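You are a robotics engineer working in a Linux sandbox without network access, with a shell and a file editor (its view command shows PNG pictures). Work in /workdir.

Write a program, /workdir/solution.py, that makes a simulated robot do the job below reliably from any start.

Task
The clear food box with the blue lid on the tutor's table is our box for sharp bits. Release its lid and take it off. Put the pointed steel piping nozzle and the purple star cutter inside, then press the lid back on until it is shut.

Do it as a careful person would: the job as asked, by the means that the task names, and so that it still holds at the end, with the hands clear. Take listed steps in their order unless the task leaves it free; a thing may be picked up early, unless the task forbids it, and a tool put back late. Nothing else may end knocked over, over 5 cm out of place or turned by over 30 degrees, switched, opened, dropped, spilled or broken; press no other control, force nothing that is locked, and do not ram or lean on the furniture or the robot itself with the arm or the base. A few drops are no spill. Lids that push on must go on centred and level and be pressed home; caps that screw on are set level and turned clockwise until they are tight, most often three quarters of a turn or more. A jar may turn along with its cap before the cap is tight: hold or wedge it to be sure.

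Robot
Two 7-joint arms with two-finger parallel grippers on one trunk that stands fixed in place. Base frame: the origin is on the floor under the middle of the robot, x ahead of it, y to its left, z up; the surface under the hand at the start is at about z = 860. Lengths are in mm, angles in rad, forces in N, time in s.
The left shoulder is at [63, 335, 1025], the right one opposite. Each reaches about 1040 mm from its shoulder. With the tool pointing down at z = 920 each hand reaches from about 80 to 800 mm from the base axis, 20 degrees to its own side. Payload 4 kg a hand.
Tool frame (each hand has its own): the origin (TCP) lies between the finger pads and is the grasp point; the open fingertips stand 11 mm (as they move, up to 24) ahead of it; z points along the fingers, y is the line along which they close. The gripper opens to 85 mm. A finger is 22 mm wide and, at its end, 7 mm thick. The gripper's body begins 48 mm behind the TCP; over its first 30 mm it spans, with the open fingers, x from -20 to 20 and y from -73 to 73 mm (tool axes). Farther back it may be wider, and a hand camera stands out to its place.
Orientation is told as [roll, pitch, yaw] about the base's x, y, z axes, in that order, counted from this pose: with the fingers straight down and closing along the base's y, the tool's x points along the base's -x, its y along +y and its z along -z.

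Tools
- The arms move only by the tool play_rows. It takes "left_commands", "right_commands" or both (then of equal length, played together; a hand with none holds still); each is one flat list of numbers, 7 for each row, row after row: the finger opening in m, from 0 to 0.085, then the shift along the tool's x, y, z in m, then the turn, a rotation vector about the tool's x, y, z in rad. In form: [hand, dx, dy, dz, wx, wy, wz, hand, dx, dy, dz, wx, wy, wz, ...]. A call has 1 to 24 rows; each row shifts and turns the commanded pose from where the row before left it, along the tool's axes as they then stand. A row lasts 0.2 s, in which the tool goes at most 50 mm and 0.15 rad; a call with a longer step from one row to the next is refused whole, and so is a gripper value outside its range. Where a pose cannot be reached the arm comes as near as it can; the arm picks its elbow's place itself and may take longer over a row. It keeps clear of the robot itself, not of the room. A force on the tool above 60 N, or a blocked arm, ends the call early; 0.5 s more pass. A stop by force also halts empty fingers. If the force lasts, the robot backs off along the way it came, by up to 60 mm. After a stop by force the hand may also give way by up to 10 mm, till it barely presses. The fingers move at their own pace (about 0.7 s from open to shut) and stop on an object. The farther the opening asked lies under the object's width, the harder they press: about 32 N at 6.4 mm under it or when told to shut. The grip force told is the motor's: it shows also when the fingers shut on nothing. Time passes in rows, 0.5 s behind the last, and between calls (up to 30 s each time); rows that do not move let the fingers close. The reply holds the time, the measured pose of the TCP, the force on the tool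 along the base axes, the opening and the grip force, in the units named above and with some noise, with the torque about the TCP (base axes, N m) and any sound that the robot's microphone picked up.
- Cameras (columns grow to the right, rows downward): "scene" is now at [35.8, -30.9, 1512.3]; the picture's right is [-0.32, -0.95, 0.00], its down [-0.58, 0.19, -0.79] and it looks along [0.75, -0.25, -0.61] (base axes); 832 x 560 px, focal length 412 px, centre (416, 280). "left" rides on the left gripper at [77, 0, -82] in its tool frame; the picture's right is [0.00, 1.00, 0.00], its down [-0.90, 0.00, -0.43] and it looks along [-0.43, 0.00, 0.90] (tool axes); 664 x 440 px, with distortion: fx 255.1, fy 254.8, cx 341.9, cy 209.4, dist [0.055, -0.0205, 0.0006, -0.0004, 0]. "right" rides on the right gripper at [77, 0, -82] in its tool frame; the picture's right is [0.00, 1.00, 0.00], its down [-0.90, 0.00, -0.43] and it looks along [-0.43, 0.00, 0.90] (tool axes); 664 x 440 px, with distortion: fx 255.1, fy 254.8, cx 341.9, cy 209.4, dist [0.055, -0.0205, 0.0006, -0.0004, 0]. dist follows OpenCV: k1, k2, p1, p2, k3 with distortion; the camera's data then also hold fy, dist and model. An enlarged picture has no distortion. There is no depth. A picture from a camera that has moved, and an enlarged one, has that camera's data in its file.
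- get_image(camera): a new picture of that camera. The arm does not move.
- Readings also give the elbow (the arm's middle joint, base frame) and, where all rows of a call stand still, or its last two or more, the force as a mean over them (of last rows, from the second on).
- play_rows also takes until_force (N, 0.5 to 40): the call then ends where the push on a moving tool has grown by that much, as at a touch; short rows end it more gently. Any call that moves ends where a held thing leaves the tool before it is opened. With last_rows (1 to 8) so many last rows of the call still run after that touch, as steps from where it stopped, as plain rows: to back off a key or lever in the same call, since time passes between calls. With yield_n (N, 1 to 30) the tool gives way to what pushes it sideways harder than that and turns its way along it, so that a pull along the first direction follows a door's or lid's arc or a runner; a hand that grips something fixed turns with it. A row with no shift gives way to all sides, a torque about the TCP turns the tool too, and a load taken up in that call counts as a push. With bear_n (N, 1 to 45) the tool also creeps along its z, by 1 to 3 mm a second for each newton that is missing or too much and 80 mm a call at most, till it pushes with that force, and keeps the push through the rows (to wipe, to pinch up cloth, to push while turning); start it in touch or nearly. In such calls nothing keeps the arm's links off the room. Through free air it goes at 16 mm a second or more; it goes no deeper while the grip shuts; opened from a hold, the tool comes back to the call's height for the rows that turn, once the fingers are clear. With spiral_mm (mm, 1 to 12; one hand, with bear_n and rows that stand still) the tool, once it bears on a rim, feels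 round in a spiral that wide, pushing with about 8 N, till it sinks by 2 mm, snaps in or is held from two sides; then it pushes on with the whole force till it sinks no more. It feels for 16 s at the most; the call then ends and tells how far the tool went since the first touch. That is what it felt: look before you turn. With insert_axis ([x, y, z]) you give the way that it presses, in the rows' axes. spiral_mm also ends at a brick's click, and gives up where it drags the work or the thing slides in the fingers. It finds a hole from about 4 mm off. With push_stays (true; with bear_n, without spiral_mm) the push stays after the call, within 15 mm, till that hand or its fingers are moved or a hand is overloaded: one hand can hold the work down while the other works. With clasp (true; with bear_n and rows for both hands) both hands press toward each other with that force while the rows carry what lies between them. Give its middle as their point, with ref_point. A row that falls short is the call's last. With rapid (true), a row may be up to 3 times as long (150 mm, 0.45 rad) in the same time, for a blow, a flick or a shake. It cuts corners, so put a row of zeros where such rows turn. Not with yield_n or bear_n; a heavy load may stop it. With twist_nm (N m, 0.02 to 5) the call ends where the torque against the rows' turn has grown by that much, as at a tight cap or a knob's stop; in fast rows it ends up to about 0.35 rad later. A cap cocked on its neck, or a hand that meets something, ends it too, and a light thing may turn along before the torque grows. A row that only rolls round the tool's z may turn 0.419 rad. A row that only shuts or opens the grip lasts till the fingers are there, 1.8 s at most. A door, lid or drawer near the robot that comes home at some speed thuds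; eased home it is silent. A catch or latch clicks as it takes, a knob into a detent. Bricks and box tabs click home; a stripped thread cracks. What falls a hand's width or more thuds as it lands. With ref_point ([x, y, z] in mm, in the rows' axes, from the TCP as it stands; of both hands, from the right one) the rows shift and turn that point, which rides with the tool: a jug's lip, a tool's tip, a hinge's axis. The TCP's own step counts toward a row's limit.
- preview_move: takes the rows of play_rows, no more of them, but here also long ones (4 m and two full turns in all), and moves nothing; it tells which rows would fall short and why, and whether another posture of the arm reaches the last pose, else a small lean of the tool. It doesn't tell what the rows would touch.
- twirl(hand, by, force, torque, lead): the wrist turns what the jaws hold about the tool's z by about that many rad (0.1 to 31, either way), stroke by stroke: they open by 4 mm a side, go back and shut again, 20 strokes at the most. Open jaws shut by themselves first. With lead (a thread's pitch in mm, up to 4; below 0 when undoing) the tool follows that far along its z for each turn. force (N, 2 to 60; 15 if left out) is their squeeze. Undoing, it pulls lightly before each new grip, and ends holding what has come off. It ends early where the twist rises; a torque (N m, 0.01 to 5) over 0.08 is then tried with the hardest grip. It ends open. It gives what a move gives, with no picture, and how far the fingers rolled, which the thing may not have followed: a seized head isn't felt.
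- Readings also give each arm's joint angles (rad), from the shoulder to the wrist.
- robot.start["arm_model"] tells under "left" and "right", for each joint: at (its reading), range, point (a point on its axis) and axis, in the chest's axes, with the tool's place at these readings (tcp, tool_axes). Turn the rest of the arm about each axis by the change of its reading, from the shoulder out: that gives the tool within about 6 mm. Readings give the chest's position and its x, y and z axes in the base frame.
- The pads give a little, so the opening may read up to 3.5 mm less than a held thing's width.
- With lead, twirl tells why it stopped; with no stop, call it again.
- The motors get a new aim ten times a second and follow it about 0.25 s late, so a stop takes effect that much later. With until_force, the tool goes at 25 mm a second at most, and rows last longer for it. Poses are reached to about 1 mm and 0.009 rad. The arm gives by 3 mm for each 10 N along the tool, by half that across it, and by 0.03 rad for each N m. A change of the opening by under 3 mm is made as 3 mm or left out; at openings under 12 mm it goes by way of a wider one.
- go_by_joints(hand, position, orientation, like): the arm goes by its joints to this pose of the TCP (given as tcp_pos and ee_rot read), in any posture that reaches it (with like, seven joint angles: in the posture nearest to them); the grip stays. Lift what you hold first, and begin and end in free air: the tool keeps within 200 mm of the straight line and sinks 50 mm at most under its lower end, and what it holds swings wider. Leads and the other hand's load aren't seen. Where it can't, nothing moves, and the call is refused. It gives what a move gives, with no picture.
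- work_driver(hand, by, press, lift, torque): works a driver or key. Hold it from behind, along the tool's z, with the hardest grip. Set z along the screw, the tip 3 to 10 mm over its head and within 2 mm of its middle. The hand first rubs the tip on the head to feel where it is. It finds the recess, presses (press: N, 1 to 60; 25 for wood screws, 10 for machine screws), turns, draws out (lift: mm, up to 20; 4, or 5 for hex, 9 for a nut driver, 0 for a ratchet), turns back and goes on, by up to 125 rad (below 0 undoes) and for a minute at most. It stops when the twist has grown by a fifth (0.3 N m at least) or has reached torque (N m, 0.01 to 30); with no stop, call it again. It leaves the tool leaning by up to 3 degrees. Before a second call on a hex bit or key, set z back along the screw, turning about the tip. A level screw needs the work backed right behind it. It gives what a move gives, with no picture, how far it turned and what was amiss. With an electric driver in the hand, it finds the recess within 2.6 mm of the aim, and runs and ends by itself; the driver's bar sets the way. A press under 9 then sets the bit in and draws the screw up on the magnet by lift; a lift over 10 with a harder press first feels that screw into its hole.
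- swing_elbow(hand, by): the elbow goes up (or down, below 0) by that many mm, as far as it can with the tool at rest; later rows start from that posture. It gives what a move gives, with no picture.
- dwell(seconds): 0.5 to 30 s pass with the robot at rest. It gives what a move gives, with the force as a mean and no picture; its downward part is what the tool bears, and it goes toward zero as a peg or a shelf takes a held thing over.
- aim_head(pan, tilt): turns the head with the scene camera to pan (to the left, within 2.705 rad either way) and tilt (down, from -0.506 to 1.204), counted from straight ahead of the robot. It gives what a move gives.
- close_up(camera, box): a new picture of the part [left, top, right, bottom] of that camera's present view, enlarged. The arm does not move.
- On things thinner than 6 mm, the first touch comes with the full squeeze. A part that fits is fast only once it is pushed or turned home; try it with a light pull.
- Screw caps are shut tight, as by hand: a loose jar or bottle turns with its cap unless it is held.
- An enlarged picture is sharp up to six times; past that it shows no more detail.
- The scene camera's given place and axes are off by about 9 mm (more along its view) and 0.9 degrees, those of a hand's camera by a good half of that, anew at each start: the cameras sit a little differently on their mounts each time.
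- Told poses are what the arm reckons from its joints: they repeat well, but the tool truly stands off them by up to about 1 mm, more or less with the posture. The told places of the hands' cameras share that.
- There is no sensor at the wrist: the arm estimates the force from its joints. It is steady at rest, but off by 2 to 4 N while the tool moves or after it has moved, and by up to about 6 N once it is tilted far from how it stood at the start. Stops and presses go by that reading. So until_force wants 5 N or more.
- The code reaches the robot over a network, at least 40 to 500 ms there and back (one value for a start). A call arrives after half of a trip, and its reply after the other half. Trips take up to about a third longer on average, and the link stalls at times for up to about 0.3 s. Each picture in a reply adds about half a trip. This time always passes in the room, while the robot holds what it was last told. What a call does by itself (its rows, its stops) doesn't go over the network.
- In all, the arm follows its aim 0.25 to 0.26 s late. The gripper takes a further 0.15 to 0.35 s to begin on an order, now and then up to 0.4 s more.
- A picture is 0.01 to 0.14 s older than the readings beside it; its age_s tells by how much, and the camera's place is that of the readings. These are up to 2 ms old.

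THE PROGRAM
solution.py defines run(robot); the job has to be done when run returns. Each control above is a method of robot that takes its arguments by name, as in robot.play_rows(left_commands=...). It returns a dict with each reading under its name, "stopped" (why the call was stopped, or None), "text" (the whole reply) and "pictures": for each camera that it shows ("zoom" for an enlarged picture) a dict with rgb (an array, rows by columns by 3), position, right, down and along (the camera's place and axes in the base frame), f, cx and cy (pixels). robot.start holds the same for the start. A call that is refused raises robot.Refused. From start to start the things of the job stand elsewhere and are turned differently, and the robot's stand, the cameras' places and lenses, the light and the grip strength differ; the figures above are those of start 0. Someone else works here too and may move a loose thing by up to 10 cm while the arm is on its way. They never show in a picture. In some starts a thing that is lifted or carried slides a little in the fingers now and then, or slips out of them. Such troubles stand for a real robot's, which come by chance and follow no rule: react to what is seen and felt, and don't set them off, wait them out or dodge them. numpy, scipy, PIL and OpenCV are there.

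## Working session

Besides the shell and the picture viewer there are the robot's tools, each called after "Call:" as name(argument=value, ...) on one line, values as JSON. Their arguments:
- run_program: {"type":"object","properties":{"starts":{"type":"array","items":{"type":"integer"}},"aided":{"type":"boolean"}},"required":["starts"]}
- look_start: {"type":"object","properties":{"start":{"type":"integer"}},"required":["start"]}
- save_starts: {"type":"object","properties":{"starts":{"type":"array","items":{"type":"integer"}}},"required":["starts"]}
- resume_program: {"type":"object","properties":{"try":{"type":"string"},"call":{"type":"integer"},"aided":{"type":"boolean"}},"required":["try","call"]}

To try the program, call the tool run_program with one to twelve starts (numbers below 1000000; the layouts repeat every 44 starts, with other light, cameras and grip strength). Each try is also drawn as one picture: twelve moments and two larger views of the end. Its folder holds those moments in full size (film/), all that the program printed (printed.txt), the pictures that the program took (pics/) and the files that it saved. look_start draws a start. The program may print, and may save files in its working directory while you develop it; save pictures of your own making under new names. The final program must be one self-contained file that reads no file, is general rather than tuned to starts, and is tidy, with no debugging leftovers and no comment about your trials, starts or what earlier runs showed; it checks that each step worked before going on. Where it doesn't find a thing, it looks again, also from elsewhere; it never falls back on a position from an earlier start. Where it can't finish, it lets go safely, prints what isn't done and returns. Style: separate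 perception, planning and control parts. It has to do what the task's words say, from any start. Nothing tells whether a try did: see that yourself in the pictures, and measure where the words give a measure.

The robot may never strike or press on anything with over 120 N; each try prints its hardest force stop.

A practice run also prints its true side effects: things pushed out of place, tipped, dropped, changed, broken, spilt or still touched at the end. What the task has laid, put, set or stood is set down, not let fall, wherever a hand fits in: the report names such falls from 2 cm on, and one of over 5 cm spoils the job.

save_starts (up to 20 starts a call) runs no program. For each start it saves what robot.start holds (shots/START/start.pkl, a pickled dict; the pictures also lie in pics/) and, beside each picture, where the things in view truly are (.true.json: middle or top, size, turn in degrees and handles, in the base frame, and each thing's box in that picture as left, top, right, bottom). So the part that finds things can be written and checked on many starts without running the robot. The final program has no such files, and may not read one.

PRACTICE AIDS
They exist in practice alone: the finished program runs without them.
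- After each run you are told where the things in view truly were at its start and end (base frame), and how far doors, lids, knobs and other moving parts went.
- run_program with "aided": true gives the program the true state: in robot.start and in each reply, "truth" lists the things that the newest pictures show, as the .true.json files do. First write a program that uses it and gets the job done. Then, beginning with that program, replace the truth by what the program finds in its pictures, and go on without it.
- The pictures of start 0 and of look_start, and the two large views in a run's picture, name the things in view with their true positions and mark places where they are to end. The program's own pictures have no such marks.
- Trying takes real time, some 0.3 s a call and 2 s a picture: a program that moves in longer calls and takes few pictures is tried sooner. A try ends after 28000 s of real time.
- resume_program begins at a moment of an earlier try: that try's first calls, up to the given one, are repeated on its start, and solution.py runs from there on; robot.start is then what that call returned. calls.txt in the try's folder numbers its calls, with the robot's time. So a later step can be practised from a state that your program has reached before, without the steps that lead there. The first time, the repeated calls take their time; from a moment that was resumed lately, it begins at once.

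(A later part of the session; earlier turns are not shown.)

```bash
cd /workdir && cat src/a_geometry.py && cat src/d_control.py
```

```text
"""Open the clear food box, put the piping nozzle and the star cutter in, and shut it again.

Lengths are in mm, angles in rad, and poses are 4 x 4 matrices in the base frame. The parts are:
geometry, perception, planning, control, and the job that ties them together.
"""
import itertools
import re
from dataclasses import dataclass, replace
from functools import partial

import cv2
import numpy as np
from scipy.optimize import least_squares
from scipy.spatial.transform import Rotation

# =====================================================================================
# Geometry
# =====================================================================================

HANDS = ('left', 'right')
SHARP_BITS = ('nozzle', 'star')
TABLE_Z = 860.0
UP = np.array([0.0, 0.0, 1.0])
FINGERS_DOWN = np.diag([-1.0, 1.0, -1.0])


class Trouble(Exception):
    """A step could not be done."""


def pose(position=(0, 0, 0), axes=None):
    T = np.eye(4)
    T[:3, 3] = position
    if axes is not None:
        T[:3, :3] = axes
    return T


def turn(x=0.0, y=0.0, z=0.0):
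    """The pose that only turns, by this rotation vector."""
    return pose(axes=Rotation.from_rotvec([x, y, z]).as_matrix())


def shift(x=0.0, y=0.0, z=0.0):
    return pose((x, y, z))


def nudge(step):
    """The pose of a shift and a rotation vector, given as six numbers."""
    return shift(*step[:3]) @ turn(*step[3:])


def step_of(T):
    return np.r_[T[:3, 3], Rotation.from_matrix(T[:3, :3]).as_rotvec()]


def inverse(T):
    return pose(-T[:3, :3].T @ T[:3, 3], T[:3, :3].T)


def apply(T, points):
    return points @ T[:3, :3].T + T[:3, 3]


def upright(x, y, z, yaw=0.0):
    return shift(x, y, z) @ turn(z=yaw)


def yaw_of(T):
    return np.arctan2(T[1, 0], T[0, 0])


def tilt_of(T):
    return np.arccos(np.clip(T[2, 2], -1, 1))


def apart(A, B):
    """Distance and angle between two poses."""
    step = step_of(inverse(A) @ B)
    return np.linalg.norm(step[:3]), np.linalg.norm(step[3:])


def levelled(T, z):
    """The level pose at the same place, z over the table."""
    return upright(*T[:2, 3], TABLE_Z + z, yaw_of(T))


def turned_like(T, other, symmetry):
    """Of the poses in which a symmetric thing looks the same, the one nearest to another pose."""
    pitch = 2 * np.pi / symmetry
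    return T @ turn(z=np.round(yaw_of(inverse(T) @ other) / pitch) * pitch)


def aim(heading, dip, roll=0.0):
    """Tool axes with the fingers pointing along a heading, dip under the horizontal.

    At roll 0 the fingers close horizontally and the camera rides on top.
    """
    along = np.array([np.cos(heading) * np.cos(dip), np.sin(heading) * np.cos(dip), -np.sin(dip)])
    closing = np.array([np.sin(heading), -np.cos(heading), 0.0])
    return pose(axes=np.column_stack([np.cross(closing, along), closing, along])) @ turn(z=roll)


def rounded_outline(half_length, half_width, radius, z, segments=6):
    """The corners of a rounded rectangle whose length lies along x."""
    points = []
    for quarter, (sx, sy) in enumerate([(1, 1), (-1, 1), (-1, -1), (1, -1)]):
        for angle in (quarter + np.linspace(0, 1, segments + 1)) * np.pi / 2:
            points.append([sx * (half_length - radius) + radius * np.cos(angle),
                           sy * (half_width - radius) + radius * np.sin(angle), z])
    return np.array(points)


def cuboid(xs, ys, zs):
    return np.array(list(itertools.product(xs, ys, zs)), float)


def filled(xs, ys, zs, spacing):
    return cuboid(*(np.linspace(low, high, int(np.ceil((high - low) / spacing)) + 1)
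                    for low, high in (xs, ys, zs)))


def stations(starts, ends, count):
    """Evenly spread poses from each start to each end, both included."""
    share = np.linspace(0, 1, count + 1)[:, None]
    turns = Rotation.from_matrix(starts[:, :3, :3].swapaxes(1, 2) @ ends[:, :3, :3]).as_rotvec()
    turned = Rotation.from_rotvec((turns[:, None] * share).reshape(-1, 3)).as_matrix()
    poses = np.repeat(starts[:, None], count + 1, 1)
    poses[..., :3, :3] = poses[..., :3, :3] @ turned.reshape(len(starts), -1, 3, 3)
    poses[..., :3, 3] += (ends - starts)[:, None, :3, 3] * share
    return poses


def raised(poses, by):
    poses = np.array(poses)
    poses[..., 2, 3] += by
    return poses


def star_petals():
    spokes = np.arange(-3, 4)
    radius = (STAR_RADIUS - 0.9) * (1 - np.abs(spokes) / 6)
    angle = spokes * np.pi / 15
    flat = np.vstack([[0, 0], np.column_stack([radius * np.cos(angle), radius * np.sin(angle)])])
    petal = np.array([[x, y, z] for x, y in flat for z in (0, STAR_HEIGHT)])
    return [apply(turn(z=k * STAR_PITCH), petal) for k in range(5)]


# The things. Each has its origin under its middle; the lid's lies at its skirt's lower edge.
# A shape is a list of convex parts, each given by its corners.
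TABLE_HALF = np.array([300.0, 500.0])
RIM_Z, BOX_FLOOR_Z = 61.0, 4.0
LID_SHUT_Z, LID_RESTING_Z, LID_PARKED_Z = 51.0, 53.0, 10.0
LID_HALF_WIDTH, LID_DISH_Z = 49.0, 13.0
STAR_RADIUS, STAR_HEIGHT, STAR_PITCH = 27.2, 20.0, 2 * np.pi / 5
ICING_Z, LYING_ICING_X, LYING_ICING_Z = 24.5, 15.0, 9.0
FLANGE, FLANGE_WIDTH, FLANGE_Z = (81.0, 45.0, 25.6), 6.5, 59.5

LID_SHAPE = [np.vstack([rounded_outline(84.8, 48.75, 29.4, z) for z in (0, 15.4)])]
LID_FLAPS = [cuboid([side * 83.3, side * 86.3], [-25, 25], [-LID_PARKED_Z, 10]) for side in (1, -1)]
STAR_SHAPE = star_petals()
ON_TWO_TIPS = pose((0, -STAR_HEIGHT / 2, 22), [[0, 1, 0], [0, 0, 1], [1, 0, 0]])
TIPPED_STAR_SHAPE = [apply(ON_TWO_TIPS, petal) for petal in STAR_SHAPE]
CAKE_SHAPE = [np.vstack([rounded_outline(r, r, r, z) for z in (0, top)])
              for r, top in [(122, 12), (100, 185), (68, 262)]]


@dataclass
class Scene:
    """What is known of the table: the poses of the things, None while one is not found.

    tipped names the nozzle if it lies on its side, and the star if it stands on two of its tips.
    """
    table: np.ndarray = None
    box: np.ndarray = None
    lid: np.ndarray = None
    nozzle: np.ndarray = None
    star: np.ndarray = None
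    cookie: np.ndarray = None
    cake: np.ndarray = None
    tipped: frozenset = frozenset()


# =====================================================================================
# Control
# =====================================================================================

BRISK, STEADY, SLOW, CREEPING = 30.0, 15.0, 5.0, 1.5  # mm in a row
ROWS_IN_A_CALL = 24


def steps_between(start, goal, pace):
    distance, angle = apart(start, goal)
    count = int(max(distance / pace, angle / min(0.12, pace / 100))) + 1
    poses = stations(start[None], goal[None], count)[0]
    return [step_of(inverse(here) @ there) for here, there in zip(poses, poses[1:])]


class Body:
    """Moves the robot, and keeps its latest readings and what it has heard."""

    def __init__(self, robot):
        self.robot, self.readings = robot, dict(robot.start)
        self.openings = dict.fromkeys(HANDS, WIDE_OPEN)
        self.sounds = []

    def call(self, control, **arguments):
        try:
            reply = getattr(self.robot, control)(**arguments)
        except self.robot.Refused as refusal:
            raise Trouble(f'{control} was refused ({refusal})') from refusal
        self.readings.update(reply)
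        self.sounds += re.findall(r'heard: (\w+)', reply['text'])
        return reply

    def tool(self, hand):
        axes = Rotation.from_euler('xyz', self.readings[hand + '_ee_rot']).as_matrix() @ FINGERS_DOWN
        return pose(self.readings[hand + '_tcp_pos'], axes)

    def posture(self, hand):
        return np.array(self.readings[hand + '_joint angles'], float)

    def gap(self, hand):
        return self.readings[hand + '_finger_gap']

    def holds(self, hand):
        return self.openings[hand] == 0 and self.gap(hand) > 5

    def play(self, hand, steps, **options):
        """Play steps of the tool. Returns why they were stopped, if they were."""
        for first in range(0, len(steps), ROWS_IN_A_CALL):
            rows = [[self.openings[hand] / 1000, *(step[:3] / 1000), *step[3:]]
                    for step in steps[first:first + ROWS_IN_A_CALL]]
            reply = self.call('play_rows', **{hand + '_commands': np.ravel(rows).tolist()}, **options)
            if reply['stopped'] and 'left the tool' in reply['stopped']:
                self.openings[hand] = max(self.gap(hand), 15)
                raise Trouble(f'the {hand} hand lost what it held')
            if reply['stopped']:
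                return reply['stopped']
        return None

    def move(self, hand, goal, pace=BRISK, exactly=False):
        """Go straight to a pose through free air."""
        for again in (False, True):
            stopped = self.play(hand, steps_between(self.tool(hand), goal, pace))
            if stopped:
                raise Trouble(f'the {hand} hand was stopped ({stopped})')
            distance, angle = apart(self.tool(hand), goal)
            if distance < 10 and angle < 0.06 and (again or not exactly):
                return
        raise Trouble(f'the {hand} hand fell short of its pose')

    def trace(self, hand, poses, paces):
        """Go on from the pose last aimed at through further ones; a touch on the way shifts none of them."""
        stretches = map(steps_between, poses, poses[1:], paces)
        stopped = self.play(hand, list(itertools.chain(*stretches)))
        if stopped:
            raise Trouble(f'the {hand} hand was stopped ({stopped})')

    def feel(self, hand, goal, pace=CREEPING, force=5.0):
        """Go straight to a pose until something is touched. Returns whether something was.

        The force is only an estimate, so a touch counts once a second push gets no farther.
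        """
        last = None
        while stopped := self.play(hand, steps_between(self.tool(hand), goal, pace), until_force=force):
            if 'blocked' in stopped or last is not None and apart(last, self.tool(hand))[0] < 2:
                return True
            last = self.tool(hand)
        return False

    def jaws(self, hand, opening, step=np.zeros(6)):
        """Set the fingers' opening, and meanwhile make one small step."""
        if opening != self.openings[hand] or step.any():
            self.openings[hand] = opening
            self.play(hand, [step, np.zeros(6)] if step.any() else [step])

    def grip(self, hand, width, leeway):
        """Shut the fingers on something of a known width."""
        self.jaws(hand, 0)
        if abs(self.gap(hand) - width) > leeway:
            raise Trouble(f'the {hand} fingers shut to {self.gap(hand):.0f} mm instead of {width:.0f}')

    def swing(self, hand, tool, posture):
        """Go by the joints to a pose, in a given posture."""
        angles = Rotation.from_matrix(tool[:3, :3] @ FINGERS_DOWN).as_euler('xyz')
        reply = self.call('go_by_joints', hand=hand, position=tool[:3, 3].tolist(),
                          orientation=angles.tolist(), like=posture.tolist())
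        if reply['stopped']:
            raise Trouble(f'the {hand} arm was stopped ({reply["stopped"]})')

    def press(self, hand, force):
        """Push straight down until the push has grown to a force."""
        tool = self.tool(hand)
        self.play(hand, steps_between(tool, raised(tool, -47), 2.0), until_force=force)

    def drag(self, hand, way):
        """Go a level way while bearing down on what the fingertips touch."""
        tool = self.tool(hand)
        self.play(hand, [np.zeros(6)] * 3 + steps_between(tool, shift(*way) @ tool, 6.0), bear_n=10.0)
```

```bash
cd /workdir && cat src/c_planning.py
```

```text
# =====================================================================================
# Planning
# =====================================================================================

WIDE_OPEN = 85.0
WRIST_BEHIND_TCP = 309.5
STOWED = np.array([-0.7, 0.1, 0.0, 1.2, 0.0, 1.7, 0.0])
CARRY_Z = 84.0
PINCH_DIP = 0.6
LID_JAWS = 29.0
OUTLOOKS = [(0.0, 1.15), (0.0, 0.6), (1.1, 0.8), (-1.1, 0.8)]  # heading and dip; glare differs between them


class Arm:
    """The kinematics of one arm, for many postures at a time."""

    def __init__(self, start, hand):
        model = start['arm_model'][hand]
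        chest = pose(start['chest position'], np.array(start['chest axes']).T)
        self.at, self.range = np.array(model['at']), np.array(model['range'])
        self.points = apply(chest, np.array(model['point']))
        axes = np.array(model['axis']) @ chest[:3, :3].T
        self.axes = axes / np.linalg.norm(axes, axis=1, keepdims=True)
        self.cross = np.cross(np.eye(3), self.axes[:, None])
        self.tool = chest @ pose(model['tcp'], np.array(model['tool_axes']).T)
        self.shoulder = np.r_[self.points[0, :2], self.points[1, 2]]

    def forward(self, postures):
        """The tool's poses, and a point on each joint's axis with that axis."""
        T = np.tile(np.eye(4), (len(postures), 1, 1))
        joint = T.copy()
        points, axes = [], []
        for point, axis, cross, angle in zip(self.points, self.axes, self.cross, (postures - self.at).T):
            points.append(T[:, :3, :3] @ point + T[:, :3, 3])
            axes.append(T[:, :3, :3] @ axis)
            angle = angle[:, None, None]
            joint[:, :3, :3] = np.eye(3) + np.sin(angle) * cross + (1 - np.cos(angle)) * (cross @ cross)
            joint[:, :3, 3] = point - joint[:, :3, :3] @ point
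            T = T @ joint
        return T @ self.tool, np.stack(points, 1), np.stack(axes, 1)

    def track(self, postures, goals, rounds, free=np.ones(7)):
        """Least joint motion towards the goals. Returns the postures and which ones got there."""
        for _ in range(rounds):
            tools, points, axes = self.forward(postures)
            turns = Rotation.from_matrix(goals[:, :3, :3] @ tools[:, :3, :3].swapaxes(1, 2)).as_rotvec()
            errors = np.hstack([(goals - tools)[:, :3, 3] / 300, turns])
            slopes = np.concatenate([np.cross(axes, tools[:, None, :3, 3] - points) / 300, axes], 2)
            slopes *= free[:, None]
            damped = slopes.swapaxes(1, 2) @ slopes + 1e-3 * np.eye(6)
            steps = (slopes @ np.linalg.solve(damped, errors[..., None]))[..., 0]
            postures = postures + steps / np.maximum(1, np.abs(steps).max(1, keepdims=True) / 0.5)
        return postures, np.linalg.norm(errors, axis=1) < 0.01

    def postures_for(self, goals):
        """Six postures for each goal: three places of the elbow, the wrist either way round."""
        toward = wrist_of(goals) - self.shoulder
        seeds = np.tile([0, 0.5, 0, 1.3, 0, 1.1, 0], (len(goals), 3, 1))
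        seeds[..., 0] = np.arctan2(toward[:, 1], toward[:, 0])[:, None] * self.axes[0, 2]
        seeds[..., 2] = [-0.5, 0, 0.5]
        seeds, goals = seeds.reshape(-1, 7), np.repeat(goals, 3, 0)
        roll = self.forward(seeds)[0][:, :3, :3].swapaxes(1, 2) @ goals[:, :3, :3]
        seeds[:, 6] = np.arctan2(roll[:, 1, 0] - roll[:, 0, 1], roll[:, 0, 0] + roll[:, 1, 1])
        seeds[:, 6] *= np.sign(self.axes[6] @ self.tool[:3, 2])
        postures = self.track(seeds, goals, 18, free=np.array([1, 1, 0, 1, 1, 1, 1]))[0]
        flipped = postures * [1, 1, 1, 1, 1, -1, 1] + [0, 0, 0, 0, np.pi, 0, np.pi]
        return (np.stack([postures, flipped], 1).reshape(-1, 6, 7) + np.pi) % (2 * np.pi) - np.pi

    def links(self, postures):
        """Middles of balls that fill the upper arm and the forearm."""
        points = self.forward(postures.reshape(-1, 7))[1]
        share = np.linspace(0, 1, 6)[:, None]
        balls = [points[:, None, a] * (1 - share) + points[:, None, b] * share for a, b in [(2, 3), (3, 5)]]
        return np.concatenate(balls, 1).reshape(*postures.shape[:-1], -1, 3)

    def strain(self, paths):
        """How awkward each path of postures is; endless where it comes to a joint's stop."""
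        slack = np.minimum(paths - self.range[:, 0], self.range[:, 1] - paths).min((1, 2))
        wrist_bend = np.abs(paths[..., 5]).min(1)
        travel = np.abs(np.diff(paths, axis=1)).sum((1, 2))
        cost = (2 * np.exp(-slack / 0.15) + 1.5 * np.exp(-wrist_bend / 0.15) + 0.04 * travel
                + 0.2 * np.abs(paths[..., 2]).max(1))
        return np.where(slack > 0.07, cost, np.inf)


def wrist_of(tools):
    return tools[..., :3, 3] - WRIST_BEHIND_TCP * tools[..., :3, 2]


def fingertip_ahead(opening):
    return np.sqrt(57 ** 2 - (opening / 2 - 6) ** 2) - 32.7


def hand_balls(opening):
    """The gripper, its camera and the wrist, as rows of x, y, z and radius in the tool's frame."""
    half, tip = opening / 2, fingertip_ahead(opening)
    rungs = [(11, half, half + 7, tip), (11, half, half + 7, tip - 7)]
    rungs += [(11 + 3 * (back > 30), half, half + 13.5, tip - back) for back in (12, 19, 26, 33, 40)]
    rungs += [(14, half + 4, half + 23, tip - 45), (19, half + 6, half + 32.5, tip - 50),
              (19, 30, half / 2 + 50, tip / 2 - 60), (19, 30, max(66, half + 28), -70), (19, 30, 58, -92)]
    finger = np.vstack([cuboid([-x, 0, x], [inner, outer], [z]) for x, inner, outer, z in rungs])
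    points = np.vstack([finger, finger * [1, -1, 1],
                        filled((-20, 20), (-30, 30), (-92, -48), 22),
                        filled((64, 97), (-14, 14), (-119, -80), 20),
                        filled((-55, -30), (-20, 20), (-126, -87), 25),
                        filled((40, 78), (-46, 46), (-173, -139), 35)])
    wrist = [[0, 0, -z, 42 + 6 * (z > 180)] for z in (125, 160, 200, 240, 280, 310)]
    return np.vstack([np.pad(points, ((0, 0), (0, 1))), wrist])


def body_balls(name, scene):
    """A carried thing, in its own frame."""
    if name == 'lid':
        points = np.vstack([filled((-70, 70), (-49, 49), (0, 17), 18),
                            filled((-86, 86), (-25, 25), (-10, 10), 22)])
    elif name == 'star':
        points = np.vstack(TIPPED_STAR_SHAPE if name in scene.tipped else STAR_SHAPE)
    elif name in scene.tipped:
        points = np.vstack([cuboid([-14, 8], [-11, 11], [0, 22]), cuboid([30], [-5, 5], [0, 12])])
    else:
        points = np.vstack([rounded_outline(12, 12, 12, z, 2) for z in (0, 25)] + [[0, 0, 46]])
    return np.pad(points, ((0, 0), (0, 1)))


def slab(half_length, half_width, radius, low, high, x=0.0):
    def distance(points):
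        side = rounded_distance(points - np.float32([x, 0, 0]), half_length, half_width, radius)
        cap = np.maximum(points[..., 2] - high, low - points[..., 2])
        return np.hypot(np.maximum(side, 0), np.maximum(cap, 0)) + np.minimum(np.maximum(side, cap), 0)
    return distance


def drum(radius, high):
    return slab(radius, radius, radius, -50, high)


def box_walls(points):
    """Distance to everything under the rim that is not the inside of the open box."""
    flare = 6 * np.clip(points[..., 2] / RIM_Z, 0, 1)
    side, cap = flare - rounded_distance(points, 69, 32.5, 17), points[..., 2] - RIM_Z
    return np.hypot(np.maximum(side, 0), np.maximum(cap, 0)) + np.minimum(np.maximum(side, cap), 0)


def obstacles(scene, other_arm=None):
    """For each thing: its pose, the distance functions of its parts, and the berth it is given."""
    standing = [drum(12, 6), drum(10.5, 18), drum(8.5, 44)]
    nozzle = [slab(23, 12, 8, -50, 24, x=8)] if 'nozzle' in scene.tipped else standing
    star = slab(STAR_RADIUS, 10, 1, -50, 50) if 'star' in scene.tipped else drum(STAR_RADIUS, STAR_HEIGHT)
    things = {
        'table': (scene.table, [lambda points: points[..., 2]], 0),
        'rail': (scene.table, [slab(24, 510, 0, -50, 88, x=-290), slab(50, 135, 0, -50, 34, x=-240),
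                               slab(34, 135, 0, -50, 80, x=-256)], 2),
        'trunk': (shift(x=-40), [slab(140, 130, 60, 0, 1700)], 0),
        'cake': (scene.cake, [drum(132, 13), drum(112, 195), drum(80, 270)], 4),
        'cookie': (scene.cookie, [drum(36, 9)], 4),
        'box': (scene.box, [slab(74, 38, 20, -50, 28), slab(81, 45, 25, 28, RIM_Z)], 2),
        'walls': (scene.box, [box_walls], 0),
        'lid': (scene.lid, [slab(86, 49, 27, -10, 17)], 2),
        'star': (scene.star, [star], 2),
        'nozzle': (scene.nozzle, nozzle, 2),
    }
    if other_arm is not None:
        balls = [lambda points, ball=ball: np.linalg.norm(points - ball[:3], axis=-1) - ball[3]
                 for ball in other_arm]
        things['arm'] = (pose(), balls, 10)
    return {name: entry for name, entry in things.items() if entry[0] is not None}


def clearances(things, middles, radii):
    """For each thing, the room left between it and each set of balls. middles: sets x balls x 3."""
    rooms = []
    for T, parts, berth in things:
        local = apply(inverse(T).astype(np.float32), middles.astype(np.float32).reshape(-1, 3))
        distance = np.min([part(local) for part in parts], 0).reshape(middles.shape[:2])
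        rooms.append((distance - radii).min(1) - berth)
    return np.array(rooms)


def swept(tools, balls):
    """The balls of a body at each of its poses. tools: sets x poses x 4 x 4."""
    middles = balls[:, :3] @ tools[..., :3, :3].swapaxes(-1, -2) + tools[..., None, :3, 3]
    return middles.reshape(len(tools), -1, 3), np.tile(balls[:, 3], tools.shape[1])


@dataclass
class Leg:
    """One straight stretch of a route."""
    opening: float
    near: tuple = ()
    steps: int = 2
    loaded: bool = False
    in_box: bool = False


@dataclass
class Plan:
    hand: str
    poses: np.ndarray
    postures: np.ndarray
    cost: float
    choice: int
    opening: float
    grip: np.ndarray = None
    spot: np.ndarray = None


@dataclass
class Grips:
    """The ways to take a thing, in its own frame.

    Each way has four tool poses: to look from, close by, gripping, and drawn back after letting
    go. turns are the turns that leave the thing looking the same.
    """
    ways: np.ndarray
    costs: np.ndarray
    turns: np.ndarray
    opening: float
    width: float
    release: float


def top_grips(contact, overlap, headings, symmetry, opening, width, tilts, look_rolls=(0.0,)):
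    """Grips from above, leaning about the line along which the fingers close."""
    ways, costs = [], []
    for heading, tilt, roll in itertools.product(headings, tilts, look_rolls):
        tool = shift(*contact) @ aim(heading, np.pi / 2 - tilt) @ shift(z=overlap - fingertip_ahead(width))
        fingertip_edge = contact[2] - overlap * np.cos(tilt) - 11 * abs(np.sin(tilt))
        tool = raised(tool, max(0, 1.5 - fingertip_edge))
        ways.append([tool @ shift(z=-100) @ turn(z=roll), tool @ shift(z=-50), tool, raised(tool, CARRY_Z)])
        costs.append(5 * tilt ** 2 - 0.4 * tilt + 3 * abs(np.sin(heading)))
    turns = np.array([turn(z=k * 2 * np.pi / symmetry) for k in range(symmetry)])
    return Grips(np.array(ways), np.array(costs), turns, opening, width, width + 6)


def pinch_pose(roll):
    """The tool across the lid's long edge: one finger under the skirt, one on the rim."""
    tool = shift(y=-LID_HALF_WIDTH) @ aim(np.pi / 2, PINCH_DIP) @ shift(x=10.3, z=-18.3)
    return tool @ turn(z=roll)


def grips_for(name, scene):
    tilts = np.array([-0.45, -0.3, -0.15, 0, 0.15, 0.25, 0.35, 0.45, 0.55])
    both_ways, stereo = (0, np.pi), (-0.9, 0.9)
    if name == 'star' and name in scene.tipped:
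        return top_grips((0, 0, 33), 9, both_ways, 2, 42, STAR_HEIGHT, tilts)
    if name == 'star':
        between_two_tips = (STAR_RADIUS * np.cos(STAR_PITCH), 0, 14)
        return top_grips(between_two_tips, 4.5, both_ways, 5, 70, 52, tilts)
    if name == 'nozzle' and name in scene.tipped:
        headings = [way + askew for way in both_ways for askew in (-0.4, 0, 0.4)]
        return top_grips((0, 0, 10), 5.5, headings, 1, 40, 19, tilts, stereo)
    if name == 'nozzle':
        return top_grips((0, 0, 22), 0, (0,), 18, 38, 15, tilts, stereo)
    ways = []
    for roll in (-np.pi / 2, np.pi / 2):
        tool = pinch_pose(roll)
        beside = shift(y=-20, z=2) @ tool
        ways.append([beside @ shift(z=-75), beside, tool, beside])
    return Grips(np.array(ways), np.zeros(2), np.array([turn(), turn(z=np.pi)]), 22, 21, 22)


class Planner:
    """Chooses, for each step, a hand and a route that it can reach and that keeps clear."""

    def __init__(self, start, posture_of):
        self.arms = {hand: Arm(start, hand) for hand in HANDS}
        self.posture_of = posture_of
        self.shunned = []

    def aversion(self, tools):
        """A cost for starting from where a step has gone wrong before."""
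        costs = np.zeros(len(tools))
        for shunned in self.shunned:
            offsets = (tools - shunned)[:, :3] / [0.4, 0.4, 0.4, 40]
            costs += 2 * np.exp(-(offsets ** 2).sum((1, 2)))
        return costs

    def crowding(self, hand, routes, legs, things, load=None):
        """How tight each route is for the hand and its load; endless if it collides or is too far."""
        stretch = np.linalg.norm(wrist_of(routes) - self.arms[hand].shoulder, axis=-1)
        costs = np.exp((np.minimum(stretch.max(1), 730) - 722) / 14) + self.aversion(routes[:, 0])
        costs[(stretch.max(1) > 727) | (stretch.min(1) < 275)] = np.inf
        for k, leg in enumerate(legs):
            open_ = np.flatnonzero(np.isfinite(costs))
            if not len(open_):
                break
            tools = stations(routes[open_, k], routes[open_, k + 1], leg.steps)
            skipped = (*leg.near, 'box' if leg.in_box else 'walls')
            around = [entry for name, entry in things.items() if name not in skipped]
            room = clearances(around, *swept(tools, hand_balls(leg.opening)))
            if leg.loaded:
                balls, in_tool = load
                beside = [entry for name, entry in things.items() if name not in (*skipped, 'table')]
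                room = np.vstack([room, clearances(beside, *swept(tools @ in_tool[open_, None], balls))])
            costs[open_] += np.where(room.min(0) < 0, np.inf, np.exp(-np.abs(room) / 5).sum(0))
        return costs

    def choose(self, hand, routes, costs, legs, things, load=None, from_here=False):
        """The best route that the arm can follow, or None. The cheap ones are tried first."""
        arm, now = self.arms[hand], self.posture_of(hand)
        order = np.argsort(costs)[:min(np.isfinite(costs).sum(), 600)]
        around = [things[name] for name in ('table', 'rail', 'trunk', 'cake', 'arm') if name in things]
        for batch in np.split(order, range(60, len(order), 60)):
            batch_load = load and (load[0], load[1][batch])
            totals = costs[batch] + self.crowding(hand, routes[batch], legs, things, batch_load)
< truncated lines 308-395 >
... the other one to keep clear of."""
        arm = self.arms[hand]
        tool = arm.forward(posture[None])[0][0]
        body = np.array([[0, y, z, 22] for y in (-52, 52) for z in (-5, -35, -65)]
                        + [[0, 0, -80, 42], [80, 0, -100, 28], [50, -25, -156, 35], [50, 25, -156, 35]]
                        + [[0, 0, -z, 48] for z in (130, 190, 250)], float)
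        body[:, :3] = apply(tool, body[:, :3])
        return np.vstack([body, np.pad(arm.links(posture), ((0, 0), (0, 1)), constant_values=55)])

    def opening(self, scene):
        """The plans of the hand that holds the box and of the one that lifts the lid, or None."""
        pairs = []
        for holder, lifter in (HANDS, HANDS[::-1]):
            hold = self.hold(scene, holder)
            if hold:
                held = replace(scene, box=hold.spot, lid=raised(hold.spot, LID_SHUT_Z))
                pinch = self.pinch(held, lifter, self.arm_balls(holder, hold.postures[-1]))
                if pinch:
                    pairs.append((hold, pinch))
        return min(pairs, key=lambda pair: pair[0].cost + pair[1].cost, default=None)

    def transfer(self, scene, name, spots, spot_costs, to_box=False, hands=HANDS, held=None, snug=False):
        """The route that takes a thing and sets it on one of the spots.

        Its poses: look, close by, grip, lifted, over the spot, set down, drawn back. With held (the
        tool's pose in the thing's frame) the hand has the thing already and starts where it is.
        With snug the fingers open only just wide enough.
        """
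        grips, thing = grips_for(name, scene), getattr(scene, name)
        if snug:
            grips = replace(grips, opening=(grips.opening + grips.width) / 2)
        if held is not None:
            way = grips.ways[np.abs(grips.ways[:, 2, :3, :3] - held[:3, :3]).sum((1, 2)).argmin()]
            ways = np.array([[held, held, held, way[3] @ inverse(way[2]) @ held]])
            grips = replace(grips, ways=ways, costs=np.zeros(1), turns=np.eye(4)[None])
        things = obstacles(replace(scene, **{name: None}))
        if name == 'lid':
            things = {other: entry for other, entry in things.items()
                      if not (lid_covers(scene, other) or other in SHARP_BITS and over_box(scene, entry[0]))}
        from_box = ('box',) if name == 'lid' and over_box(scene, thing, 60) else ()
        ground = ('table', 'lid') if name != 'lid' and over_lid(scene, thing) else ('table', *from_box)
        onto_box = ('box',) if name == 'lid' and to_box else ()
        in_box = to_box and name != 'lid'
        pick_legs = [Leg(grips.opening, from_box, 2), Leg(grips.opening, ground, 3), Leg(grips.width, ground, 2)]
        if held is not None:
            pick_legs = [Leg(grips.width, tuple(set(things) - {'trunk'}), 1)] * 3
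        place_legs = [Leg(grips.release, ('table', *onto_box), 3, True, in_box),
                      Leg(grips.release, ('table', *onto_box), 1, False, in_box)]
        legs = pick_legs + [Leg(grips.width, (), 8, True)] + place_legs

        body, in_tool = body_balls(name, scene), np.linalg.inv(grips.ways[:, 2])
        underside = apply(thing, body[:, :3])[:, 2].min() - body[:, 2].min()
        picks = (thing @ grips.turns)[:, None, None] @ grips.ways[:, :3]
        lifted = raised(picks[:, :, 2:], TABLE_Z + CARRY_Z - underside)
        picks = np.concatenate([picks, lifted], 2)
        places = spots[:, None, None] @ grips.ways[:, [2, 2, 3]]
        places[:, :, 0, 2, 3] += TABLE_Z + CARRY_Z - spots[:, None, 2, 3]
        if onto_box:
            places[:, :, :2] = hooking(spots)[:2].swapaxes(0, 1)[:, None] @ grips.ways[:, 2:3]
        turning = np.arccos(np.clip((thing @ grips.turns)[:, :3, 0] @ spots[:, :3, 0].T, -1, 1))

        def part_costs(hand, parts, part_legs):
            load = body, np.tile(in_tool, (len(parts), 1, 1))
            flat = parts.reshape(-1, *parts.shape[2:])
            return self.crowding(hand, flat, part_legs, things, load).reshape(parts.shape[:2])

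        plans = []
        for hand in hands:
            pick_costs = part_costs(hand, picks, pick_legs) + grips.costs
            if not np.isfinite(pick_costs).any():
                continue
            place_costs = part_costs(hand, places[:, :, 1:], [replace(place_legs[0], steps=1, loaded=not in_box)])
            costs = (pick_costs[:, None] + place_costs + spot_costs[:, None]
                     + np.where(turning < 2.8, 0.2 * turning, np.inf)[..., None])
            side, spot, way = np.unravel_index(np.argsort(costs, axis=None)[:600], costs.shape)
            routes = np.concatenate([picks[side, way], places[spot, way]], 1)
            plan = self.choose(hand, routes, costs[side, spot, way], legs, things,
                               (body, in_tool[way]), held is not None)
            if plan:
                plans.append(replace(plan, opening=LID_JAWS if name == 'lid' else grips.opening,
                                     grip=grips.ways[way[plan.choice], 2], spot=spots[spot[plan.choice]]))
        return best_of(plans)

    def to_box(self, scene, name, hands=HANDS, held=None):
        """The route into or onto the box; where the hand does not fit down to the floor, as deep as it does."""
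        spots, costs = spots_in_box(scene, name)
        ways = [(0, False)] if name == 'lid' else itertools.product((0, 7, 14, 21, 28), (False, True))
        return first_of(self.transfer(scene, name, raised(spots, short), costs, True, hands, held, snug)
                        for short, snug in ways)

    def aside(self, scene, name, hands=HANDS, held=None, **wishes):
        """The route that takes a thing to a free place on the table."""
        spots, costs = spots_on_table(scene, name, **wishes)
        return first_of(self.transfer(scene, name, spots, costs, False, hands, held, snug) for snug in (False, True))

    def halfway(self, scene, name):
        """The route to a place on the table from which a thing can be taken on to the box."""
        plan = self.aside(scene, name, near=scene.box)
        return plan and self.to_box(replace(scene, **{name: plan.spot}), name) and plan

    def press(self, scene, name='lid', way=np.zeros(3)):
        """The route on which shut fingers come down on the lid or the box's floor and slide it a way."""
        thing, on_floor = getattr(scene, name), name == 'box'
        places = cuboid(range(-45, 46, 15), [0], [BOX_FLOOR_Z]) if on_floor else cuboid([0], [0], [LID_DISH_Z])
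        routes, costs = [], []
        for place, heading, tilt in itertools.product(places, np.radians(range(-180, 180, 20)), np.arange(5) * 0.15):
            tool = shift(*apply(thing, place)) @ aim(heading, np.pi / 2 - tilt) @ shift(z=-fingertip_ahead(0))
            over = raised(tool @ shift(z=-40), 63)
            routes.append([over, raised(tool, 20), raised(tool, -3), shift(*way) @ tool, shift(*way) @ over])
            costs.append(4 * (tilt - 0.15) ** 2 + abs(place[0]) / 30)
        sliding = (*moving_with(scene, name), 'box', 'table')
        legs = [Leg(0, in_box=on_floor), Leg(0, ('table', 'lid') if on_floor else sliding, in_box=on_floor),
                Leg(0, sliding, 4), Leg(0, sliding)]
        routes, things = np.array(routes), obstacles(scene)
        plan = best_of(self.choose(hand, routes, costs + self.crowding(hand, routes, legs, things), legs, things)
                       for hand in HANDS)
        return plan and replace(plan, opening=0 if on_floor else WIDE_OPEN, spot=shift(*way) @ thing)

    def slide(self, scene, name, route):
        """The route that slides the lid or the box to where a route that is wanted becomes possible."""
        moving = moving_with(scene, name)
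        for way in ways_to_slide(scene, name)[:16]:
            after = replace(scene, **{thing: shift(*way) @ getattr(scene, thing) for thing in moving})
            if 'box' not in moving:
                after.lid = levelled(after.lid, LID_PARKED_Z)
            plan = self.press(scene, name, way)
            if plan and route(after):
                return plan
        return None


def best_of(plans):
    return min(filter(None, plans), key=lambda plan: plan.cost, default=None)


def first_of(plans):
    return next(filter(None, plans), None)


def over_box(scene, T, margin=0.0):
    """Whether a thing's origin lies within the box's opening, seen from above."""
    return rounded_distance(apply(inverse(scene.box), T[:3, 3]), 75, 39, 20) < margin


def other_hand(hand):
    return HANDS[1 - HANDS.index(hand)]


def lid_is_parked(scene):
    return scene.lid[2, 3] < TABLE_Z + LID_PARKED_Z + 20 and tilt_of(scene.lid) < 0.14


def lid_leans(scene):
    """Whether the lid stands on the table and leans against the box."""
    return tilt_of(scene.lid) > 0.14 and over_box(scene, scene.lid, 60) and not over_box(scene, scene.lid)


def over_lid(scene, T, margin=0.0):
    """Whether a thing's origin lies within the outline of the lid, which is off the box."""
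    outside = rounded_distance(apply(inverse(scene.lid), T[:3, 3]), 85, 49, 29)
    return outside < margin and not over_box(scene, scene.lid)


def lid_covers(scene, name):
    """Whether the lid has come to lie on the table where a sharp bit was last seen."""
    bit = getattr(scene, name) if name in SHARP_BITS else None
    return bit is not None and bit[2, 3] < TABLE_Z + LID_PARKED_Z and over_lid(scene, bit, 10)


def moving_with(scene, name):
    """The things that go along when the lid or the box slides over the table."""
    if name == 'lid' and not over_box(scene, scene.lid):
        return ['lid']
    known = [thing for thing in ('box', 'lid', *SHARP_BITS) if getattr(scene, thing) is not None]
    return [thing for thing in known if over_box(scene, getattr(scene, thing))]


def lid_is_seated(lid, most_tilt=0.06):
    """Whether the lid's skirt is down over the rim all round."""
    return tilt_of(lid) < most_tilt and abs(lid[2, 3] - TABLE_Z - LID_SHUT_Z) < 7


def lid_jaws_shift(tool):
    """The shift that keeps the lower finger in its place when the jaws open from the lid's edge."""
    return shift(y=np.sign(tool[2, 1]) * (LID_JAWS - 21) / 2)


def hinged(seat, stages):
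    """Poses of the lid near a seat. Each stage: its gripped edge's y and z from there, and its tilt."""
    return np.array([seat @ shift(y=y - 46, z=z) @ turn(x=tilt) @ shift(y=46) for y, z, tilt in stages])


def unhooking(lid):
    """The lid's way off the box: far edge up, drawn back until the finger clears the rim, lifted."""
    seat = upright(*apply(lid, np.array([0, -46, 0])), yaw_of(lid)) @ shift(y=46)
    return hinged(seat, [(1.5, 3, 0.27), (-8, 3, 0.27), (-8, 31, 0.27)])


def hooking(seat):
    """The lid's way onto the box: over it, near edge down, pushed snug, half down, level, seated.

    The lid has next to no play. It keeps pushing the box a little, which centres the box under it.
    """
    return hinged(seat, [(-8, 31, 0.27), (-8, 1.5, 0.27), (2, 1.5, 0.27), (3, 2, 0.14), (8, 2.5, 0),
                         (8.5, 0, -0.02)])


def under_skirt(lid, tool):
    """The pose in which the open jaws' lower finger lies under the skirt, as low as a table lets it."""
    place = np.sign(apply(inverse(lid), tool[:3, 3])[1]) * (LID_HALF_WIDTH + 3.5)
    return pose(apply(lid, np.array([0, place, 20.5])), tool[:3, :3])


def spots_in_box(scene, name):
    """The nozzle goes to an end, which leaves the middle to the star and the wider grip on it."""
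    if name == 'lid':
        rows = [(0, 0, LID_RESTING_Z, yaw, 0) for yaw in (0, np.pi)]
    elif name == 'star':
        rows = [(x, y, BOX_FLOOR_Z, side * np.pi / 2 + askew, 0) for x in (-24, -16, -12, -7, 0, 7, 12, 16, 24)
                for y in (-5, 0, 5) for side in (-1, 1) for askew in (-0.12, 0, 0.12)]
    else:
        rows = [(end * x, y, BOX_FLOOR_Z, quarter * np.pi / 2 + askew, abs(50 - x) / 8) for end in (-1, 1)
                for x in (30, 36, 41, 46, 50) for y in (-14, 0, 14) for quarter in range(4)
                for askew in (-0.35, 0, 0.35)]
    return np.array([scene.box @ upright(*row[:4]) for row in rows]), np.array([row[4] for row in rows], float)


def spots_on_table(scene, name, near=None, keep_free=None):
    """Free places for a thing; the nearer, and the more room they leave around others, the better."""
    thing = getattr(scene, name)
    reach, z = (75, LID_PARKED_Z) if name == 'lid' else (28, 0.0)
    yaws = yaw_of(thing) + np.arange(-3, 4) * 0.35 if name == 'lid' else np.radians(np.arange(0, 360, 45))
    places = apply(scene.table, plane_grid(TABLE_HALF - reach - 30, 35.0).reshape(-1, 3))
    others = obstacles(replace(scene, **{name: None}))
    rooms = {other: clearances([others[other]], places[:, None] + 10 * UP, reach)[0]
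             for other in others if other not in ('table', 'walls')}
    costs = np.linalg.norm(places - (thing if near is None else near)[:3, 3], axis=1) / 200
    for other, room in rooms.items():
        wanted = {'star': 70, 'nozzle': 70, 'box': 45 if name == 'lid' else 80, 'cake': 60}.get(other, 15)
        costs += np.where(room < 5, np.inf, 4 * np.maximum(1 - room / wanted, 0))
    if keep_free is not None:
        low = keep_free[keep_free[:, 2] < TABLE_Z + 70, :2]
        costs[np.linalg.norm(places[:, None, :2] - low, axis=-1).min(1) < reach + 25] = np.inf
    best = np.argsort(costs)[:min(np.isfinite(costs).sum(), 400 // len(yaws))]
    spots = [upright(*place[:2], TABLE_Z + z, yaw) for place in places[best] for yaw in yaws]
    return np.array(spots), np.repeat(costs[best], len(yaws))


def ways_to_slide(scene, name):
    """Short ways that the lid or the box can slide without meeting anything; the best ones first."""
    thing = getattr(scene, name)
    others = obstacles(replace(scene, **dict.fromkeys(moving_with(scene, name))))
    others = [entry for other, entry in others.items() if other not in ('table', 'walls')]
    ways = np.array([[length * np.cos(angle), length * np.sin(angle), 0]
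                     for length in (45, 80, 120) for angle in np.radians(np.arange(0, 360, 22.5))])
    outline = np.vstack([along_polygon(rounded_outline(86, 49, 27, z), 10)[0] for z in (5, 30)])
    paths = apply(levelled(thing, 0), outline) + ways[:, None, None] * np.linspace(0, 1, 9)[:, None, None]
    rooms = clearances(others, paths.reshape(-1, len(outline), 3), 0).reshape(len(others), len(ways), -1)
    free = (rooms > np.minimum(rooms[..., :1], 4) - 1).all((0, 2)) & (rooms[..., -1] > 5).all(0)
    free &= (rounded_distance(apply(inverse(scene.table), paths[:, -1]), *TABLE_HALF, 0) < -5).all(1)
    if name == 'lid' and lid_leans(scene):
        free &= ways @ thing[:3, 2] > 0.6 * np.sin(tilt_of(thing)) * np.linalg.norm(ways, axis=1)
    out_of_easy_reach = np.linalg.norm(thing[:2, 3] + ways[:, :2] - [660, 0], axis=1)
    costs = np.linalg.norm(ways, axis=1) / 100 + out_of_easy_reach / 100 + 3 * np.exp(-rooms[..., -1] / 30).sum(0)
    return ways[free][costs[free].argsort()]
```

```bash
cd /workdir && sed -n 305,398p src/c_planning.py
```

```text
        for batch in np.split(order, range(60, len(order), 60)):
            batch_load = load and (load[0], load[1][batch])
            totals = costs[batch] + self.crowding(hand, routes[batch], legs, things, batch_load)
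            batch, totals = batch[np.isfinite(totals)], totals[np.isfinite(totals)]
            if not len(batch):
                continue
            postures = np.tile(now, (len(batch), 1, 1))
            if not from_here:
                postures = arm.postures_for(routes[batch, 0])
            batch, totals = (np.repeat(values, postures.shape[1]) for values in (batch, totals))
            postures, reached = arm.track(postures.reshape(-1, 7), routes[batch, 0], 3)
            path, marks = [postures], [0]
            for k, leg in enumerate(legs):
                for goals in stations(routes[batch, k], routes[batch, k + 1], 2 * leg.steps).swapaxes(0, 1)[1:]:
                    postures, arrived = arm.track(postures, goals, 3)
                    reached &= arrived
                    path.append(postures)
                marks.append(len(path) - 1)
            path = np.stack(path, 1)
            room = clearances(around, arm.links(path[:, ::2]).reshape(len(path), -1, 3), 55).min(0)
            totals = totals + arm.strain(path) + np.exp(-np.abs(room) / 20)
            totals += 0.12 * np.abs(path[:, 0] - now).max(1)
            totals[~reached | (room < 0)] = np.inf
            best = totals.argmin()
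            if np.isfinite(totals[best]):
                choice = batch[best]
                return Plan(hand, routes[choice], path[best, marks], totals[best], choice, legs[0].opening)
        return None

    def way(self, hand, goal, opening, scene, other_arm=None):
        """Postures through which the empty hand can go by its joints to a goal posture."""
        arm, now = self.arms[hand], self.posture_of(hand)
        things = [entry for name, entry in obstacles(scene, other_arm).items() if name != 'walls']
        up = np.array([0, -1, 0, 0, 0, 0, 0])
        middle = (now + goal) / 2
        options = [[]] + [[middle + lift * up] for lift in (0.15, 0.3, 0.5)]
        options += [[now + lift * up, goal + lift * up] for lift in (0.2, 0.4, 0.6)] + [[STOWED]]
        rooms = []
        for option in options:
            stops = [now, *option, goal]
            path = np.vstack([np.linspace(a, b, 20) for a, b in zip(stops, stops[1:])])
            room = np.minimum(clearances(things, *swept(arm.forward(path)[0][:, None], hand_balls(opening))),
                              clearances(things, arm.links(path), 55)).min(0)
            if room.min() > min(30, 0.85 * room[0], 0.85 * room[-1], room[0] - 1, room[-1] - 1):
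                return stops[1:]
            rooms.append((room.min(), stops[1:]))
        room, stops = max(rooms, key=lambda entry: entry[0])
        return stops if room > 5 else None

    def views(self, scene, target, stances, hands=HANDS, outlook=OUTLOOKS[0]):
        """Poses that point a hand at a target, one for each stance: a distance and a roll."""
        wanted = aim(*outlook)[:3, 2]
        routes, costs = [], []
        for heading, dip in itertools.product(np.radians(np.arange(-180, 180, 15)), (0.6, 0.8, 1.0, 1.15, 1.3)):
            tool = shift(*target) @ aim(heading, dip)
            routes.append([tool @ shift(z=-distance) @ turn(z=roll) for distance, roll in stances])
            costs.append(3 * np.sum((tool[:3, 2] - wanted) ** 2))
        routes = np.array(routes)
        legs = [Leg(WIDE_OPEN, steps=4)] * len(stances)
        routes, things = np.concatenate([routes, routes[:, -1:]], 1), obstacles(scene)
        for name, (T, parts, berth) in things.items():
            things[name] = T, parts, berth + 20
        return best_of(self.choose(hand, routes, costs + self.crowding(hand, routes, legs, things), legs, things)
                       for hand in hands)

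    def hold(self, scene, hand):
        """The route on which a hand takes the box low down at one end. spot: where the box then is."""
        routes, costs, boxes = [], [], []
        for end, askew, dip in itertools.product((0, np.pi), np.arange(-4, 5) * 0.05, (0.45, 0.52)):
            fingertips = scene.box @ turn(z=end) @ shift(x=-48) @ turn(z=askew)
            tool = fingertips @ shift(z=16) @ aim(0, dip) @ shift(z=-fingertip_ahead(77))
            routes.append([raised(tool @ shift(z=-85), 35), tool @ shift(z=-65), tool])
            costs.append(6 * abs(askew) + 3 * (dip - 0.45))
            boxes.append(fingertips @ shift(x=48) @ turn(z=-end))
        legs = [Leg(WIDE_OPEN), Leg(WIDE_OPEN, ('box', 'lid', 'table'), 4)]
        plan = self.choose(hand, np.array(routes), np.array(costs), legs, obstacles(scene))
        return plan and replace(plan, spot=boxes[plan.choice])

    def pinch(self, scene, hand, other_arm):
        """The route on which a hand takes the shut lid by its edge and lifts it."""
        seats = scene.lid @ np.array([turn(), turn(), turn(z=np.pi), turn(z=np.pi)])
        grips = np.array([pinch_pose(roll) for roll in (-np.pi / 2, np.pi / 2)] * 2)
        tools = seats @ grips
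        routes = np.array([[tool @ shift(z=-80), tool @ shift(z=-45), tool, *(unhooking(seat) @ grip)]
                           for tool, seat, grip in zip(tools, raised(seats, 2), grips)])
        legs = [Leg(60), Leg(40, ('box', 'lid'), 3)] + [Leg(21, ('box', 'lid'), 1)] * 3
        plan = self.choose(hand, routes, np.zeros(len(grips)), legs, obstacles(scene, other_arm))
        return plan and replace(plan, opening=40, grip=grips[plan.choice])

    def arm_balls(self, hand, posture):
        """A coarse body of one arm, for the other one to keep clear of."""
        arm = self.arms[hand]
        tool = arm.forward(posture[None])[0][0]
        body = np.array([[0, y, z, 22] for y in (-52, 52) for z in (-5, -35, -65)]
```

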